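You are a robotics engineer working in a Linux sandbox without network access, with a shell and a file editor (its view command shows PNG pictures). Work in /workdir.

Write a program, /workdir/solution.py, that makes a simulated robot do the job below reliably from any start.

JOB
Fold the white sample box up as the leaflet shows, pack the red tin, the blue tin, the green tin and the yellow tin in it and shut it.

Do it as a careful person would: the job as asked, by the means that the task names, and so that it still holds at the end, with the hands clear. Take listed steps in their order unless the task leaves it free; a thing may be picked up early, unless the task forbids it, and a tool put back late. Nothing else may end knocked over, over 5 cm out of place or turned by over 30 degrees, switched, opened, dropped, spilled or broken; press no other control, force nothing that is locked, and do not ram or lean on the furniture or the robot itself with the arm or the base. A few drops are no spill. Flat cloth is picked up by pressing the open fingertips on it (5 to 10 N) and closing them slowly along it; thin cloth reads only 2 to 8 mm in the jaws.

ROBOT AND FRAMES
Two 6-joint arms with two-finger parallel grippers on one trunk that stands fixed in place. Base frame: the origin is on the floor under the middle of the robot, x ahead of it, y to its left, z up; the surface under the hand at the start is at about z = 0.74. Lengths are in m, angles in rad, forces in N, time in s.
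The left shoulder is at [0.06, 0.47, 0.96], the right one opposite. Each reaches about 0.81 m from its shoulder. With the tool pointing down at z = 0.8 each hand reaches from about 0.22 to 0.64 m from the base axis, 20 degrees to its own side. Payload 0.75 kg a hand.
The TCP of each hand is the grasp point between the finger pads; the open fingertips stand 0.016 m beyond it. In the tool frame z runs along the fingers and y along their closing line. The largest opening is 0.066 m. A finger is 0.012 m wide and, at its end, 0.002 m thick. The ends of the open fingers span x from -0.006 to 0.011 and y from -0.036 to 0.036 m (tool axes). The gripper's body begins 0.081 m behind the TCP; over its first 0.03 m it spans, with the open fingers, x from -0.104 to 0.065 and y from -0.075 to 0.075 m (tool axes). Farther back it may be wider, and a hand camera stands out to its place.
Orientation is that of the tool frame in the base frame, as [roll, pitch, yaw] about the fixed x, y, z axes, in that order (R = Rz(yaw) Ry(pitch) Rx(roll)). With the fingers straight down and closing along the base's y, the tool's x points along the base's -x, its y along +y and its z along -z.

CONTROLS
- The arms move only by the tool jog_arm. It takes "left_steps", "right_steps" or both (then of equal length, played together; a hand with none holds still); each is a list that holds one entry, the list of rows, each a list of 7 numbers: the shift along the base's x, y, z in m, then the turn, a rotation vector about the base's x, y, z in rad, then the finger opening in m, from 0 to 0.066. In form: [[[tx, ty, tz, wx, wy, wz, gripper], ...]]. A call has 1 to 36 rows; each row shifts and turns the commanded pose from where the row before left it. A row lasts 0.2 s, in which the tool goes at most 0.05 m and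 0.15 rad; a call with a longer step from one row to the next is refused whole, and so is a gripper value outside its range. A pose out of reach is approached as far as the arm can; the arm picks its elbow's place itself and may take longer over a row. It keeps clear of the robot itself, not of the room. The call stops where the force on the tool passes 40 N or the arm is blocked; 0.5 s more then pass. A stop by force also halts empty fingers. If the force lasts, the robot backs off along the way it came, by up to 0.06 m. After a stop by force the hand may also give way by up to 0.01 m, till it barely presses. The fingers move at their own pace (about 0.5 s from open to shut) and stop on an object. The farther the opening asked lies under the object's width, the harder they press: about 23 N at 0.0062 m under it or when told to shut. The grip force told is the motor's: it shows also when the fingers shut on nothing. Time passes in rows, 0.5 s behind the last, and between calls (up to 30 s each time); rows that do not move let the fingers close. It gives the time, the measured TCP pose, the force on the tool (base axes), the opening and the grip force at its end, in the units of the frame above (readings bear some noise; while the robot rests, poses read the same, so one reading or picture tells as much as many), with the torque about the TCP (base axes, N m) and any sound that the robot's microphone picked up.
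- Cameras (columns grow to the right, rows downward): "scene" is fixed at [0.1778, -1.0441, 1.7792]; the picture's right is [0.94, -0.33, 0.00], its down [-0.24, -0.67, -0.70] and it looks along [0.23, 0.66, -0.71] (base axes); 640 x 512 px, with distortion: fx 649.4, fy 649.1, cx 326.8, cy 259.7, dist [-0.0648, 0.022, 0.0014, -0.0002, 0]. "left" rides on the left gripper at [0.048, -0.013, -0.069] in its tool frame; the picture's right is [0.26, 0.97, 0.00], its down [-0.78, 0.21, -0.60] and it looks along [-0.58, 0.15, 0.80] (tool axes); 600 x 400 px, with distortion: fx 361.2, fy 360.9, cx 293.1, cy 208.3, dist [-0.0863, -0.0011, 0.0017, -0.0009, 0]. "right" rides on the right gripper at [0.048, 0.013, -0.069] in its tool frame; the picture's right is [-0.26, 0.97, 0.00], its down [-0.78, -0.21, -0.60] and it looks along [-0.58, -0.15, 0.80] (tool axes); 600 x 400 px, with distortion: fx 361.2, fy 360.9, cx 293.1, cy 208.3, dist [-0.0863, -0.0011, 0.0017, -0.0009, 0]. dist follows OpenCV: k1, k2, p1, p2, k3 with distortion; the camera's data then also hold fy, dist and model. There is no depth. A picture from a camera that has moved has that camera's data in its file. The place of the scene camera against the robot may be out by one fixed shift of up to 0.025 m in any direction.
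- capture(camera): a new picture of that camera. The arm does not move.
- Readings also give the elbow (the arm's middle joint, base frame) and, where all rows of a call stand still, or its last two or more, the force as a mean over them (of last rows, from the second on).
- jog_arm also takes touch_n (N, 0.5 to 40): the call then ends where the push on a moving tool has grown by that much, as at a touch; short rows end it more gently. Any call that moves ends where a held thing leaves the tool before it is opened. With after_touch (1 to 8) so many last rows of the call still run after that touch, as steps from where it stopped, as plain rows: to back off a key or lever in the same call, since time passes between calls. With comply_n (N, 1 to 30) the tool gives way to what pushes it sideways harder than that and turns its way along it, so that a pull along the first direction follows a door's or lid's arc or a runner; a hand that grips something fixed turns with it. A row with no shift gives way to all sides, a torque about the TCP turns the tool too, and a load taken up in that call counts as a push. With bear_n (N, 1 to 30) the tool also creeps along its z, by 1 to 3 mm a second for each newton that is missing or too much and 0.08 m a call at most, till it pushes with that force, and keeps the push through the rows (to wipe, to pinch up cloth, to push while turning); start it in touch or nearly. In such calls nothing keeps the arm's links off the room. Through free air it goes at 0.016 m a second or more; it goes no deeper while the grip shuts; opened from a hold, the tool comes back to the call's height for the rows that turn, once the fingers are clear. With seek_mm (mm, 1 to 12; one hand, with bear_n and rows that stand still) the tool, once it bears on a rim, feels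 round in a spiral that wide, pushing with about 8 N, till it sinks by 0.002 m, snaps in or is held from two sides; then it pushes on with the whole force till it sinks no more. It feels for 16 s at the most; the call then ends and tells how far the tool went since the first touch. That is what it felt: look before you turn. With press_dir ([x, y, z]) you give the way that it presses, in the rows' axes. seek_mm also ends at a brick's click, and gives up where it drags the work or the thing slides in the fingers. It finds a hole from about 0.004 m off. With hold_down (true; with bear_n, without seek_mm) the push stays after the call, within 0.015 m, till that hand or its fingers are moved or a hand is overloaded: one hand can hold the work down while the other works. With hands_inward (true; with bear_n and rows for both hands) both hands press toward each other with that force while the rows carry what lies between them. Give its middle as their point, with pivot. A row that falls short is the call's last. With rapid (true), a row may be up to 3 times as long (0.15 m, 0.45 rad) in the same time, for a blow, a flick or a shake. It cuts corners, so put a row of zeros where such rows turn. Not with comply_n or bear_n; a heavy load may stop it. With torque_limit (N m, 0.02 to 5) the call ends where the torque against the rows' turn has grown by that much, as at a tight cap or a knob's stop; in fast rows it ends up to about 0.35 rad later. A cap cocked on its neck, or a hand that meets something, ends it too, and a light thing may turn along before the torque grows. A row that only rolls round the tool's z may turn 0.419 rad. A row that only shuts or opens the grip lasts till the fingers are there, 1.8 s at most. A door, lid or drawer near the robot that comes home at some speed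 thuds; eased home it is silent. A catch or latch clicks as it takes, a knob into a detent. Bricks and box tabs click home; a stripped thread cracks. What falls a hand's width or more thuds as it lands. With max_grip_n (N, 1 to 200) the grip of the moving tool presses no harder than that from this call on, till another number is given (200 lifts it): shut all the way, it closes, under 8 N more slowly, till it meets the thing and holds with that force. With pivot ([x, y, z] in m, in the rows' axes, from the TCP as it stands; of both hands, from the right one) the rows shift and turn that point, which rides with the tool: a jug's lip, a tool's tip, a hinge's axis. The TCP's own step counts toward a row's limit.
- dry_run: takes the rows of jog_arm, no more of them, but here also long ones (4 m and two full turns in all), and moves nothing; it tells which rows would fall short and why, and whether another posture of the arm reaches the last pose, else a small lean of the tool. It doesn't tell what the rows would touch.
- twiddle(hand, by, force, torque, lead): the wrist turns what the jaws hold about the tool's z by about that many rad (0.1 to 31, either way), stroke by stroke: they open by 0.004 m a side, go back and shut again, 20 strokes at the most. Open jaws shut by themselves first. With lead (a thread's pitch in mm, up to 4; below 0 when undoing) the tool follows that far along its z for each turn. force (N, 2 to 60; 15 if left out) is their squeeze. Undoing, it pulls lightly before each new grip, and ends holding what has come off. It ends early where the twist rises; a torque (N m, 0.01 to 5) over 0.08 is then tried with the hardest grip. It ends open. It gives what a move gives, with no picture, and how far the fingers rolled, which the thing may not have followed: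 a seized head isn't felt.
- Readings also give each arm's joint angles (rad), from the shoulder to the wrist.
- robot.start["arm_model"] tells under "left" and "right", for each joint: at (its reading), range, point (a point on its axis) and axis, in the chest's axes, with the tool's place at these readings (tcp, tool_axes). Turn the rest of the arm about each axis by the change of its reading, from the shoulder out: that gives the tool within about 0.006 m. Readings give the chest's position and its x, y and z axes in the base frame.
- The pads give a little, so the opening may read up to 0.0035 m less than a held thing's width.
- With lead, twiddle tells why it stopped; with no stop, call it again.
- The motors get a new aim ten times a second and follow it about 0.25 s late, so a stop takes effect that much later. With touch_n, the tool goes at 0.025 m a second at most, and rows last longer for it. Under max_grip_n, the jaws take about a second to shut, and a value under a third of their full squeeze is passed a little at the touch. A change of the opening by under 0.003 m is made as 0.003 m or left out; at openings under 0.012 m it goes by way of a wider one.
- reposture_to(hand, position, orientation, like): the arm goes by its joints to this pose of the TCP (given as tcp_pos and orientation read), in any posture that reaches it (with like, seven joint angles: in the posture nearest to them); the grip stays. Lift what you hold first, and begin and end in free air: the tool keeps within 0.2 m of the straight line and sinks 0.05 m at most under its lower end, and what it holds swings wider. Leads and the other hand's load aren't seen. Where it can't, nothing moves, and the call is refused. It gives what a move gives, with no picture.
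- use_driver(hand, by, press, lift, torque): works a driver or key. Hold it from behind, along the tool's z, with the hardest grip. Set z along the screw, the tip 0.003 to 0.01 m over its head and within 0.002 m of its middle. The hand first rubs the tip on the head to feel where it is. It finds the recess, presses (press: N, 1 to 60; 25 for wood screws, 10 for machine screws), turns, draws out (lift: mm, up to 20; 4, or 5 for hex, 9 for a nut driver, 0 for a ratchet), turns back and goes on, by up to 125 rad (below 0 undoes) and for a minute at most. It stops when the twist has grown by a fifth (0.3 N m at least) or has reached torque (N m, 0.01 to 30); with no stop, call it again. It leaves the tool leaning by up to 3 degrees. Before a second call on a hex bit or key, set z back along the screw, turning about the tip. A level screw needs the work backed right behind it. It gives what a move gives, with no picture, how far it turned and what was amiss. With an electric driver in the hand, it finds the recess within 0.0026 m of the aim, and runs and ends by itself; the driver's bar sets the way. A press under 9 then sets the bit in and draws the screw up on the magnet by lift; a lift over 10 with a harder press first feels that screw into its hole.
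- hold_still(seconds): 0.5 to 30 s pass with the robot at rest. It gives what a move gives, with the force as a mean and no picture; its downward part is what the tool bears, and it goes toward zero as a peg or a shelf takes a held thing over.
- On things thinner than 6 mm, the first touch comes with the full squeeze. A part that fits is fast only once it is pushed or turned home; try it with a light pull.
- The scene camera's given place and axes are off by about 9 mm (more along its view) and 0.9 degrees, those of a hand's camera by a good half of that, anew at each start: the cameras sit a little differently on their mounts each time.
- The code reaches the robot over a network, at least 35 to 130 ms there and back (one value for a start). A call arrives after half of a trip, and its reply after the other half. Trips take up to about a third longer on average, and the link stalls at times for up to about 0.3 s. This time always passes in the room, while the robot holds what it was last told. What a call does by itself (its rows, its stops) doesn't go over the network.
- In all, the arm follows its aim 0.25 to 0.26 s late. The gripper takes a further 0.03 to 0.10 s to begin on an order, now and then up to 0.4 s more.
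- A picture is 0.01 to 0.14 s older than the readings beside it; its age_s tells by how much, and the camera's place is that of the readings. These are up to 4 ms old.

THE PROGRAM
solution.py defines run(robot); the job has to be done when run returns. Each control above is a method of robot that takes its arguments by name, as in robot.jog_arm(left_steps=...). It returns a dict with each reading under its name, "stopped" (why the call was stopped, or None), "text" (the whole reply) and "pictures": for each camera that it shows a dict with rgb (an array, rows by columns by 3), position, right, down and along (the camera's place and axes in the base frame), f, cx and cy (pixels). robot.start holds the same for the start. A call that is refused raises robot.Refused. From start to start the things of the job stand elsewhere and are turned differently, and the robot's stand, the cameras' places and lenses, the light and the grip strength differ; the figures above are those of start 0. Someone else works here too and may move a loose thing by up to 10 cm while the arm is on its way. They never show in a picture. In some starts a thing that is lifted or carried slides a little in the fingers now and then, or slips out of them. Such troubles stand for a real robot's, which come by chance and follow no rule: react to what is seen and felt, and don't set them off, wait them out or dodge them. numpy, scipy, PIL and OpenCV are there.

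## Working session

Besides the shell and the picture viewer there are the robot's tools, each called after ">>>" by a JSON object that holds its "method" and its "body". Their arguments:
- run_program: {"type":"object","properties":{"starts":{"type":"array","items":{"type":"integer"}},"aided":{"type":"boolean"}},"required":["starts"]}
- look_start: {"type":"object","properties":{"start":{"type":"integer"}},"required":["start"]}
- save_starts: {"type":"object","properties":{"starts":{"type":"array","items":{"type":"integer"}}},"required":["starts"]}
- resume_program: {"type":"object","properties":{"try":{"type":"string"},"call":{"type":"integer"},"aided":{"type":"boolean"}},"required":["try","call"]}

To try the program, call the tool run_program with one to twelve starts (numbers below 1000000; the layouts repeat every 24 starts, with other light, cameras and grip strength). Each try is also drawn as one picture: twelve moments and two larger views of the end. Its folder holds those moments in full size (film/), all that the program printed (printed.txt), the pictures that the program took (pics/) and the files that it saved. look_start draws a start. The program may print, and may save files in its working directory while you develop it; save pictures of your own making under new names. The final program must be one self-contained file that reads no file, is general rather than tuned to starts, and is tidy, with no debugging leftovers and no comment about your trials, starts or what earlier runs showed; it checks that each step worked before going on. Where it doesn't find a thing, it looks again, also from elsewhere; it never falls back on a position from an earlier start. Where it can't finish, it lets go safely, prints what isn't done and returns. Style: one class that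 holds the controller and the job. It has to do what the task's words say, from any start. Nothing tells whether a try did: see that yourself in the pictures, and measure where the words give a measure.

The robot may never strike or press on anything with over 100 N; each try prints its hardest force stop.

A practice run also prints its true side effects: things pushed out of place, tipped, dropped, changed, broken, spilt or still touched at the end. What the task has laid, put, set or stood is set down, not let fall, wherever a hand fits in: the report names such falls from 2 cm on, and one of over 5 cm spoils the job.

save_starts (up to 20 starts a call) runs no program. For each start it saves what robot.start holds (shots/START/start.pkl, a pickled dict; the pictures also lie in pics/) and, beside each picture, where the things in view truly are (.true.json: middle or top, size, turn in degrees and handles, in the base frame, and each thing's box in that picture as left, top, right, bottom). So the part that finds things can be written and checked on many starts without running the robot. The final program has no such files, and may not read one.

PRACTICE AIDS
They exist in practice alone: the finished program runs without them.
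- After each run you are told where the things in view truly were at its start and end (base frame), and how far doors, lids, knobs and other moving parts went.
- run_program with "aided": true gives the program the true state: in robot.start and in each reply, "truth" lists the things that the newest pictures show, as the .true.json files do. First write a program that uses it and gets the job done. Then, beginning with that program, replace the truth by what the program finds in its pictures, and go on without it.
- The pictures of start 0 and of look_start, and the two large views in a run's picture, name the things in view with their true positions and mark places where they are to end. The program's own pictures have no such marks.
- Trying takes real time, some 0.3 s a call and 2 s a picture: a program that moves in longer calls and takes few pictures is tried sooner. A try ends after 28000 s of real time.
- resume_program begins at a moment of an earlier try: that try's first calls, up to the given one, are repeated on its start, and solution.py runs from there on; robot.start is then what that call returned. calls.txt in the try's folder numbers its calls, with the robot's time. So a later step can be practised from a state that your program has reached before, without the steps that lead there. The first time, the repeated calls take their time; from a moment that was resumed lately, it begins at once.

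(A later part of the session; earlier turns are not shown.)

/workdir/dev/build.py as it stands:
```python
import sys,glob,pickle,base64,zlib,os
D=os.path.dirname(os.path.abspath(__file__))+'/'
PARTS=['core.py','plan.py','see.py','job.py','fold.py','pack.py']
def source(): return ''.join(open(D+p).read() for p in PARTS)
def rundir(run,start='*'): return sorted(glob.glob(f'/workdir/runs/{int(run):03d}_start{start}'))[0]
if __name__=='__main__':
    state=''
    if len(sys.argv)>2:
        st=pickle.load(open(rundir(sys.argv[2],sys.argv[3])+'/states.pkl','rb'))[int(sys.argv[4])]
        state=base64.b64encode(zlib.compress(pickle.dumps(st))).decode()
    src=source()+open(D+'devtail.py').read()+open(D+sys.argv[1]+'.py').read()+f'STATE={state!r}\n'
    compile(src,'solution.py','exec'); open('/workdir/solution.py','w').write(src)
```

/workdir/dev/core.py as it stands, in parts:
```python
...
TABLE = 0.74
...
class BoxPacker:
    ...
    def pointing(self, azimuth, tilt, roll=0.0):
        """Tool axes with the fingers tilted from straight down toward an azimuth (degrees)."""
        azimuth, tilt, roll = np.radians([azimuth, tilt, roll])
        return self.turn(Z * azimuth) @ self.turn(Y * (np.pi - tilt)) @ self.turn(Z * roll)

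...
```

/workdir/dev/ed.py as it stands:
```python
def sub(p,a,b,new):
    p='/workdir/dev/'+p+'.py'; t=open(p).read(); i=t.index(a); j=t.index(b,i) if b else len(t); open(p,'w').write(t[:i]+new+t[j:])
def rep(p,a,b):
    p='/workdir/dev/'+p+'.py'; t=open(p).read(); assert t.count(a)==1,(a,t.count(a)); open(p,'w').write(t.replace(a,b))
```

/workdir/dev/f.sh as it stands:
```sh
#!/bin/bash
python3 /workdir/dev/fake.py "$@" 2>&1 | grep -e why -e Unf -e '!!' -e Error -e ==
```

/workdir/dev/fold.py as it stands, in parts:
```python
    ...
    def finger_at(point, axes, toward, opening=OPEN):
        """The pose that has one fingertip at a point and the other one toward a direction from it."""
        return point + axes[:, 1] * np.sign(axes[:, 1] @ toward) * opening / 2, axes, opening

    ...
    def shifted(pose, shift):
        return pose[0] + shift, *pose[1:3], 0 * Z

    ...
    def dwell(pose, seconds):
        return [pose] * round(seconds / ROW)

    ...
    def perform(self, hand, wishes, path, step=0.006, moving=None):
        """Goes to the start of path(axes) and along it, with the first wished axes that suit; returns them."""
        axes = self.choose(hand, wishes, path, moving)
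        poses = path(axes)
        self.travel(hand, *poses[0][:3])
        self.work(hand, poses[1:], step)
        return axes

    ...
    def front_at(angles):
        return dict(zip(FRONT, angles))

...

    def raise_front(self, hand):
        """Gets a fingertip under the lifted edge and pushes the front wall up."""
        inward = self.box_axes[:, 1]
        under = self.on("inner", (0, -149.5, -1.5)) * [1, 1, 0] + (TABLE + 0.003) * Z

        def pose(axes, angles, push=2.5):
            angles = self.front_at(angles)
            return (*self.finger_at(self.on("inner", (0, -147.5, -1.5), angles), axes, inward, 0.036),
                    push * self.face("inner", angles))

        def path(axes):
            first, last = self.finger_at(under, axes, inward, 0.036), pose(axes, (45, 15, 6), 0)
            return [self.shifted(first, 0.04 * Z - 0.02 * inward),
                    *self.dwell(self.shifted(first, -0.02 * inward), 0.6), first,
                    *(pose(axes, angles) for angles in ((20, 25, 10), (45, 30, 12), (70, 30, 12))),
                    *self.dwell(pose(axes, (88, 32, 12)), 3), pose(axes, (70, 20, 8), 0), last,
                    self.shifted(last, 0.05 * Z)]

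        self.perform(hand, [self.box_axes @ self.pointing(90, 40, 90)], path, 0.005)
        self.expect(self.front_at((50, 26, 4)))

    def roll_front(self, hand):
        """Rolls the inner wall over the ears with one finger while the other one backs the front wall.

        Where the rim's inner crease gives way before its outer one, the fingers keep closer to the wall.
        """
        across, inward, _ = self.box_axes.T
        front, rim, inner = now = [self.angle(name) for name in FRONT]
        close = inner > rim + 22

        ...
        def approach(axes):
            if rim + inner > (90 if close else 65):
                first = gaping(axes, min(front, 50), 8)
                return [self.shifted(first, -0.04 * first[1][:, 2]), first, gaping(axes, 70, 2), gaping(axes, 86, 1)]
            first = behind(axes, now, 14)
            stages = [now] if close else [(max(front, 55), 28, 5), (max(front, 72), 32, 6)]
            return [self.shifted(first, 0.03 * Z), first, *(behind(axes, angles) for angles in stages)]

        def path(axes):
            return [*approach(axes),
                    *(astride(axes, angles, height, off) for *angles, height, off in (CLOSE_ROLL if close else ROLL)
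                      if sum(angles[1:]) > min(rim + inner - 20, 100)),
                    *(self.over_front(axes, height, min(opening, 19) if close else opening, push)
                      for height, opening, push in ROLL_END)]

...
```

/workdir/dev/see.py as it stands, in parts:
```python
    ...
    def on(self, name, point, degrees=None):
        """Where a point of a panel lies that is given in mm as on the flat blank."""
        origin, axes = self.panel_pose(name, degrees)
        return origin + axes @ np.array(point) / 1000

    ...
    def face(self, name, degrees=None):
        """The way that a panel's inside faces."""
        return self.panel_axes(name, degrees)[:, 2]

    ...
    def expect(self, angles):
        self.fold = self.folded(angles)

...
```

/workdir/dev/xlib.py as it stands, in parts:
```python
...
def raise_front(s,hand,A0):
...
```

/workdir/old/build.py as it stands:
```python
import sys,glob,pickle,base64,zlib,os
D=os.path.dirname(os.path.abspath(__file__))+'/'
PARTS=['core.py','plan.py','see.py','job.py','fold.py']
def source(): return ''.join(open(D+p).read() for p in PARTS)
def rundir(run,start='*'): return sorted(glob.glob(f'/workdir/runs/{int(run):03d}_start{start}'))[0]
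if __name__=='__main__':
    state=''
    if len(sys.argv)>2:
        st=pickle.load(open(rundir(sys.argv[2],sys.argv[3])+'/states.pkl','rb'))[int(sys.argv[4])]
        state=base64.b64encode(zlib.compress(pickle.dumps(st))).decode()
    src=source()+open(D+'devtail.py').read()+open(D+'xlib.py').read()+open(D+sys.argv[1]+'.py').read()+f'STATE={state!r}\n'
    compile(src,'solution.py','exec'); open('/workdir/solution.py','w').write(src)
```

```bash
cd /workdir && python3 - <<'E'
import sys; sys.path.insert(0,'dev')
from ed import *
sub('fold','    def raise_front(self, hand):','    def roll_front(self, hand):','''    def raise_front(self, hand):
        """Gets a fingertip under the lifted edge, pushes the front wall up and bends it over at its rim."""
        inward = self.box_axes[:, 1]
        under = self.on("inner", (0, -149.5, -1.5)) * [1, 1, 0] + (TABLE + 0.003) * Z

        def pose(axes, angles, push, y=-140):
            angles = self.front_at(angles)
            return (*self.finger_at(self.on("inner", (0, y, -1.5), angles), axes, inward, 0.036),
                    push * self.face("inner", angles))

        def path(axes):
            first, last = self.finger_at(under, axes, inward, 0.036), pose(axes, (44, 35, 5), 0)
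            return [self.shifted(first, 0.04 * Z - 0.02 * inward),
                    *self.dwell(self.shifted(first, -0.02 * inward), 0.6), first,
                    pose(axes, (20, 25, 10), 2.5, -147.5), pose(axes, (45, 30, 12), 2.5, -143),
                    pose(axes, (70, 30, 12), 2.5), *self.dwell(pose(axes, (88, 32, 10), 3), 1.6),
                    pose(axes, (90, 55, 10), 6), *self.dwell(pose(axes, (90, 80, 10), 7), 3),
                    pose(axes, (88, 55, 8), 0), pose(axes, (70, 42, 6), 0), last,
                    self.shifted(last, 0.05 * Z - 0.02 * inward)]

        self.perform(hand, [self.box_axes @ self.pointing(90, 40, 90)], path, 0.005)
        self.expect(self.front_at((50, 45, 6)))

''')
rep('fold','if rim + inner > (90 if close else 65):','if rim + inner > 90:')
rep('fold','[(max(front, 55), 28, 5), (max(front, 72), 32, 6)]','[(max(front, wall), rim + 10, inner) for wall in (55, 72)]')
rep('fold','min(rim + inner - 20, 100)','min(rim + inner - 5, 100)')
E
cat dev/fake.py; sed -n 260,490p dev/see.py
```

```text
"""dry test of an experiment with an ideal robot (no pictures)"""
import sys,pickle,numpy as np
from scipy.spatial.transform import Rotation as Ro
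G={}; exec(compile(open('/workdir/solution.py').read(),'/workdir/solution.py','exec'),G)
class Fake:
    class Refused(Exception): pass
    def __init__(s): s.start={} if G['STATE'] else pickle.load(open('/workdir/shots/%s/start.pkl'%(sys.argv[1:] or ['7'])[0],'rb')); s.t=0
    def reply(s):
        r={'stopped':None,'text':'','time_s':s.t}; s.d.clicks=2
        for h in G['HANDS']:
            _,_,p,A,_=s.d.links(h,s.d.goal[h]); r[h+'_tcp_pos']=p; r[h+'_orientation']=Ro.from_matrix(A).as_euler('xyz'); r[h+'_grip_width']=s.d.grip[h]; r[h+'_joint angles']=[0]*7
            r[h+'_mean force']=r[h+'_wrist_torque']=r[h+'_wrist_force']=[0,0,0]
            if s.d.joint_room(s.d.goal[h])<0: print('   !! joint room',h,s.d.goal[h])
            g=s.d.room_gap(s.d.hand_points(s.d.tip(h,s.d.goal[h]),0)[1])
            if g<0.003: print('   !! room',h,round(g,4),s.d.n,G['rd'](s.d.inbox(s.d.tip(h,s.d.goal[h])[0])))
        gap=s.d.arm_gap(s.d.goal,s.d.grip)
        if gap<0.004: print('   !! arm gap',round(gap,3),s.d.n)
        return r
    def jog_arm(s,**k): s.t+=0.6+0.2*len((k.get('left_steps') or k.get('right_steps'))[0]); return s.reply()
    def reposture_to(s,**k): return s.reply()
    def dry_run(s,**k): return {'text':''}
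    def hold_still(s,**k): return s.reply()
    def capture(s,camera): return {'stopped':None,'pictures':PICS}
PICS=pickle.load(open('/workdir/shots/7/start.pkl','rb'))['pictures']
f=Fake(); d=G['Dev'](f); f.d=d
if not G['STATE']:
    import json,glob
    K=(sys.argv[1:] or ['7'])[0]
    B=[t for fn in glob.glob(f'/workdir/shots/{K}/pics/*.true.json') for t in (lambda j:j if isinstance(j,list) else j.get('things',j))(json.load(open(fn))) if t['name']=='white sample box'][0]
    def sight(v):
        if d.box_place[0]==0: d.box_place=np.r_[B['centre'][:2],.7415]; d.box_axes=d.turn([0,0,np.radians(B['yaw'])])
        return True
    def cloth(s,views):
        y={'2':60,'5':-80,'11':70,'15':40,'16':180,'20':100,'22':60}.get(K)
        s.cl=getattr(s,'cl',0)+1
        if y is None or s.cl>1: return np.zeros((0,3)),np.zeros(0)
        return np.array([s.at(x,y,3) for x in(120,125,130,152)]),np.array([-.01,-.005,0,.022])
    G['Dev'].find_cloth=cloth
    G['Dev'].sight_blank=lambda s,v,t:sight(v); G['Dev'].calibrate=lambda s,v:[1]
G['Dev'].recognise=lambda *a,**k:True
TY=float((sys.argv[2:] or [-.24])[0]); TX=float((sys.argv[3:] or [.4])[0])
def st(s,v):
    for i,c in enumerate(G['TINS']): s.tins.setdefault(c,np.array([TX+.078*i,TY]))
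    return {c:(1,p) for c,p in s.tins.items()}
G['Dev'].sight_tins=st; G['Dev'].has_tin=lambda s:True
if G['STATE'] and d.tr and getattr(d,'cheat',True): d.use_truth()
G['Dev'].use_truth=lambda *a,**k:None
try: G['exp'](d)
finally: print('==',getattr(d,'marks',''),d.n,round(f.t))
        agrees = good & (np.abs(miss + jacobian @ step) < 1.2)
        return [np.bincount(panel, count, len(self.names)) for count in (None, agrees)]

    @staticmethod
    def edge_evidence(view):
        """How surely each pixel lies where card ends, for each of 16 directions, and on a thin brown cut face."""
        x, y = np.meshgrid(np.arange(-7, 8.0), np.arange(-7, 8.0))
        drops = []
        for angle in np.arange(16) * np.pi / 8:
            across, along = x * np.cos(angle) + y * np.sin(angle), y * np.cos(angle) - x * np.sin(angle)
            kernel = -across * np.exp(-0.5 * (across ** 2 + (along / 2.5) ** 2))
            drops.append(cv2.filter2D(view["card"], -1, 2 * kernel / np.abs(kernel).sum()))
        drops = np.array(drops)
        beside_card = cv2.dilate(cv2.blur(view["card"], (3, 3)), np.ones((7, 7))) > 0.45
        brown = cv2.morphologyEx(cv2.blur(view["pale"], (3, 3)), cv2.MORPH_BLACKHAT, np.ones((11, 11)))
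        return np.clip(np.r_[drops * (drops > 0.85 * drops.max(0)) * beside_card, [1.5 * brown]] / 0.12 - 0.25, 0, 1)

    def support(self, view, chosen, folds, shifts, blur):
        """How well a view bears out the chosen edge points for each of many sets of angles and shifts."""
        evidence = np.array([cv2.dilate(layer, np.ones((blur, blur))) for layer in view["evidence"]])
        scores = []
        for part in np.array_split(np.arange(len(folds)), len(folds) * len(chosen) // 30000 + 1):
            _, pixels, across, shows, cut = self.edges(view, chosen, folds[part], shifts[part])
            column, row = np.int32(pixels[shows] + 0.5).T
            direction = np.int32(np.round(np.arctan2(*across[shows].T[::-1]) * 8 / np.pi))
            found = evidence[direction % 16, row, column] * np.where(cut[shows], evidence[16, row, column], 1)
            scores.append(np.bincount(np.nonzero(shows)[0], found - 0.4, len(part)))
        return np.concatenate(scores)

    def search(self, views, chosen, ranges, blur=3, trust=5):
        """Tries all combinations of some creases' angles (degrees) and shifts "x" and "y" (mm), and takes the best.

        trust tells how many edge points it takes to outweigh one radian's change from the expected angles.
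        """
        grids = np.meshgrid(*(np.arange(low, high + 0.1, step) for low, high, step in ranges.values()))
        folds, shifts = np.tile(self.fold, (grids[0].size, 1)), np.zeros((grids[0].size, 3))
        for name, grid in zip(ranges, grids):
            if name in self.names:
                folds[:, self.names.index(name)] = np.radians(grid.ravel())
            else:
                shifts[:, "xy".index(name)] = grid.ravel() / 1000
        for every, kept in ((7, 60), (1, 1)):
            support = sum(self.support(view, np.flatnonzero(chosen)[::every], folds, shifts, blur) for view in views)
            best = np.argsort(trust * np.abs(folds - self.fold).sum(1) - every * support)[:kept]
            folds, shifts = folds[best], shifts[best]
        self.box_place, self.box_axes = self.box_place + shifts[0], self.box_axes @ self.turn(Z * folds[0, 0])
        self.fold = np.r_[0, folds[0, 1:]]

    def carried(self, names):
        """Which panels move with those named."""
        return self.carries[[self.names.index(name) for name in names]].any(0)

    def refit(self, views, touched, far, trust):
        """Fits the box to some views: its place, near or far from where it was, and the creases that were touched."""
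        firm = ~self.carried(touched)[self.edge_panel]
        self.box_place, self.box_axes = np.r_[self.box_place[:2], TABLE + CARD / 2], self.turn(Z * self.box_yaw())
        for view in views:
            view["pose"] = self.camera(view["hand"], view["q"])
        if far:
            self.expect(dict.fromkeys(touched, 0))
            self.search(views, firm, {"x": (-120, 120, 8), "y": (-120, 120, 8), "floor": (-45, 45, 3)}, 11)
        self.search(views, firm, {"x": (-15, 15, 3), "y": (-15, 15, 3), "floor": (-6, 6, 1.2)})
        self.fit_box(views, "card", (6, 4, 3), 0.01, 0.0005, 0.01, 0.001, firm)
        for ranges in CREASE_SEARCHES:
            if set(ranges) & set(touched):
                later = [name for name in touched if self.names.index(name) > self.names.index([*ranges][-1])]
                self.search(views, ~self.carried(later)[self.edge_panel], ranges, trust=trust)
        bend = np.where([name in touched for name in self.names], 0.25, 0.05)
        return self.fit_box(views, "card", (6, 4, 3, 2, 2), 0.005, 0.0005, bend, 0.001)

    def recognise(self, views):
        """Fits the box to some views, ever more freely, and keeps the best fit; returns whether that is a good one."""
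        best = before = (0, self.box_place, self.box_axes, self.fold)
        for view in views:
            view["evidence"] = self.edge_evidence(view)
        searches = [(self.touched, False, trust) for trust in (50, 5) if self.touched]
        for touched, far, trust in [((), False, 5), *searches, (self.touched, True, 5)]:
            if far and best[0]:
                break
            _, self.box_place, self.box_axes, self.fold = before
            for handicap in (20, 35):
                showing, agreeing = self.refit(views, touched, far, trust)
                merit = agreeing.sum() - 0.7 * showing.sum() - handicap
                if merit > best[0]:
                    best = merit, self.box_place, self.box_axes, self.fold
                amiss = tuple(itertools.compress(self.names, agreeing + 8 < 0.5 * showing))
                if "floor" in amiss or set(amiss) <= set(self.touched):
                    break
                touched, far = touched + amiss, False
        _, self.box_place, self.box_axes, self.fold = best
        return best[0] > 0

    def find_blank(self, view, yaws):
        """Searches the whole table for the flat blank; returns how well its shape matches."""
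        cell = 0.004
        xs, ys = np.meshgrid(np.arange(-0.1, 1.0, cell), np.arange(-0.55, 0.6, cell))
        pixels = self.project(view, np.stack([xs, ys, np.full_like(xs, TABLE + CARD)], -1))
        seen = self.pick(view["hidden"], pixels, 1) == 0
        pale = self.pick(view["pale"], pixels)
        bright = seen & (self.pick(view["white"], pixels) > 0.5)
        if bright.sum() < 500:
            return 0.0
        limit = cv2.threshold(np.uint8(pale[bright] * 200), 0, 1, cv2.THRESH_OTSU)[0] / 200
        evidence = np.float32(np.where(bright & (pale > limit), 1, -1) * seen)
        best = (0.0,)
        for yaw in yaws:
            shape = np.zeros((171, 171), np.uint8)
            for outline in self.outlines:
                corners = outline @ self.turn(Z * yaw)[:2, :2].T / cell + 85
                cv2.fillPoly(shape, [np.round(corners * 16).astype(np.int32)], 1, shift=4)
            pattern = 2 * np.float32(shape) - cv2.dilate(shape, np.ones((9, 9)))
            _, score, _, (column, row) = cv2.minMaxLoc(cv2.matchTemplate(evidence, pattern, cv2.TM_CCORR))
            best = max(best, (score / np.abs(pattern).sum(), xs[0, column + 85], ys[row + 85, 0], yaw))
        if best[0] > 0:
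            self.box_place = np.array([best[1], best[2], TABLE + CARD / 2])
            self.box_axes = self.turn(Z * best[3])
        return best[0]

    def find_cloth(self, views):
        """Places beyond the blank that all views show blue, and how far each lies from the blank."""
        xs, ys = np.meshgrid(np.arange(0.45, 0.8, 0.004), np.arange(-0.15, 0.25, 0.004))
        places = np.stack([xs, ys, np.full_like(xs, TABLE + CARD)], -1)
        blue, seen = np.zeros((2, *xs.shape))
        for view in views:
            colours = self.pick(cv2.GaussianBlur(view["colour"], (0, 0), 1.3), self.project(view, places))
            lit = colours.max(2) > 0.3
            blue += lit & (colours[..., 2] > 1.4 * colours[..., 0])
            seen += lit
        places = places[(blue > 1) & (blue > 0.75 * seen)]
        flat = self.in_box(places) / 1000
        return places, np.min([self.outside(panel, flat) for panel in range(len(self.names))], axis=0)

    # ------------------------------------------------------------------ calibration

    def fit_mount(self, hand, views):
        """Finds the camera's place on the hand from the outline of the open fingers."""
        shade = np.max([view["rgb"].max(2) for view in views], axis=0).astype(np.float32)
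        shade = cv2.GaussianBlur(shade / np.percentile(shade, 80), (0, 0), 0.7)
        points, along = [], []
        for side in (1, -1):
            y = views[0]["opening"] / 2 - 0.0002
            for start, way, lengths, sense in (([0.0087, y + 0.003, TIP[2]], [0.195, 0.454, -1], (0.002, 0.022), 1),
                                               ([-0.0008, y, TIP[2]], [-0.377, 0.107, -1], (0.002, 0.022), -1),
                                               ([-0.0008, y, TIP[2]], X, (0.002, 0.0075), 1)):
                for length in np.linspace(*lengths, 8):
                    points.append((start + length * np.array(way)) * [1, side, 1])
                    along.append(np.array(way) * [1, side, 1] * side * sense)
        points, along = np.array(points), np.array(along)
        lens = dict(views[0], pose=(CAMERA_PLACE[hand], self.turn(CAMERA_TURN[hand])))

        def outline(shift):
            here = self.project(lens, points - shift)
            return here, self.unit(self.project(lens, points + 1e-5 * along - shift) - here)[..., ::-1] * [1, -1]

        shifts = np.array(list(itertools.product(np.arange(-0.021, 0.022, 0.0015), repeat=3)))
        here, across = outline(shifts[:, None])
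        contrast = self.pick(shade, here + 7 * across).clip(0, 0.7) - self.pick(shade, here - 7 * across, 1)
        shift = shifts[contrast.sum(1).argmax()]
        for reach in (12, 7, 4):
            here, across = outline(shift)
            offsets = np.arange(-reach - 3, reach + 3, 0.25)
            profile = self.pick(shade, here[:, None] + offsets[:, None] * across[:, None], 1)
            found = here + offsets[12 + (profile[:, 16:-8] - profile[:, 8:-16]).argmax(1), None] * across
            shift = least_squares(lambda s: ((outline(s)[0] - found) * across).sum(1), shift,
                                  loss="soft_l1", f_scale=reach / 8, x_scale=0.001).x
        return shift

    def sight_blank(self, view, turn):
        """Finds the flat blank in a view, where it was or turned by up to so many degrees; notes its edges there."""
        view["pose"] = self.camera(view["hand"], view["q"])
        yaws, upper = self.box_yaw() + np.radians(np.arange(-turn, turn, 3)), self.edge_point[:, 2] > 0
        for search in (False, True):
            if search and self.find_blank(view, yaws) < 0.1:
                break
            showing, agreeing = self.fit_box([view], "white", (20, 14, 9, 6, 4, 3, 2), 0.05, 0.02, chosen=upper)
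            if agreeing.sum() > max(80, 0.72 * showing.sum()):
                points, _, found, across, good = self.match_edges(view, "white", 2, upper)
                view["marks"] = (points[good] - self.box_place) @ self.box_axes, found[good], across[good]
                return True
        return False

    def fit_arms(self, views, mounts):
        """Finds both arms' true geometry and the blank's pose; returns each view's share of edge points that fit."""
        size = len(ARM_SPREAD)
        centre = np.zeros((2, size))
        centre[:, 11:14] = mounts
        spread = ARM_SPREAD.copy()
        spread[11:14] = 0.0003
        levers = np.array([TIP - CAMERA_PLACE[hand] for hand in HANDS])

        def misses(values):
            arms, (x, y, yaw) = values[3:3 + 2 * size].reshape(2, size), values[:3]
            plays = values[3 + 2 * size:].reshape(-1, 6)
            prior = arms - centre
            prior[:, 11:14] += np.cross(arms[:, 14:17], levers)
            parts = []
            for view, play in zip(views, plays):
                points, found, across = view["marks"]
                pose = self.camera(view["hand"], view["q"] + play, arms[HANDS.index(view["hand"])])
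                pixels = self.project(dict(view, pose=pose), points @ self.turn(Z * yaw).T + [x, y, TABLE + CARD / 2])
                parts.append(((pixels - found) * across).sum(1) / 1.5)
            return parts + [(prior / spread).ravel(), (plays / np.repeat([0.001, 0.003], 3)).ravel()]

        guess = np.r_[self.box_place[:2], self.box_yaw(), centre.ravel(), np.zeros(6 * len(views))]
        values = least_squares(lambda v: np.concatenate(misses(v)), guess, x_scale=0.01, max_nfev=10, ftol=1e-4).x
        self.calibration = dict(zip(HANDS, values[3:3 + 2 * size].reshape(2, size)))
        self.box_place = np.array([*values[:2], TABLE + CARD / 2])
        self.box_axes = self.turn(Z * values[2])
        return [np.mean(np.abs(part) < 0.7) for part in misses(values)[:len(views)]]

    def calibrate(self, views):
        """Calibrates the arms on those views of the flat blank that agree; returns whether they are enough."""
        mounts = [self.fit_mount(hand, [view for view in views if view["hand"] == hand]) for hand in HANDS]
        for hand, mount in zip(HANDS, mounts):
            if not self.calibration[hand].any():
                self.calibration[hand][11:14] = mount
        for _ in range(2):
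            box, good = (self.box_place, self.box_axes), []
            for view in views:
                if self.sight_blank(view, 18):
                    good.append(view)
                self.box_place, self.box_axes = box
            while good and min(shares := self.fit_arms(good, mounts)) < 0.8:
                del good[int(np.argmin(shares))]
        return all(sum(view["hand"] == hand for view in good) > len(views) / 4 for hand in HANDS)
```

```bash
cd /workdir && sed -i "s/r\[h+'_grip_width'\]=s.d.grip\[h\];/r[h+'_grip_width']=s.d.grip[h] or 0.008;/" dev/fake.py && python3 dev/build.py xa && timeout 500 dev/f.sh 7 | head
```

```text
==  0@0 1@31 2@33 3@92 4@110 5@121 6@145 7@162 8@181 9@191 10@210 11@220 258 735
```

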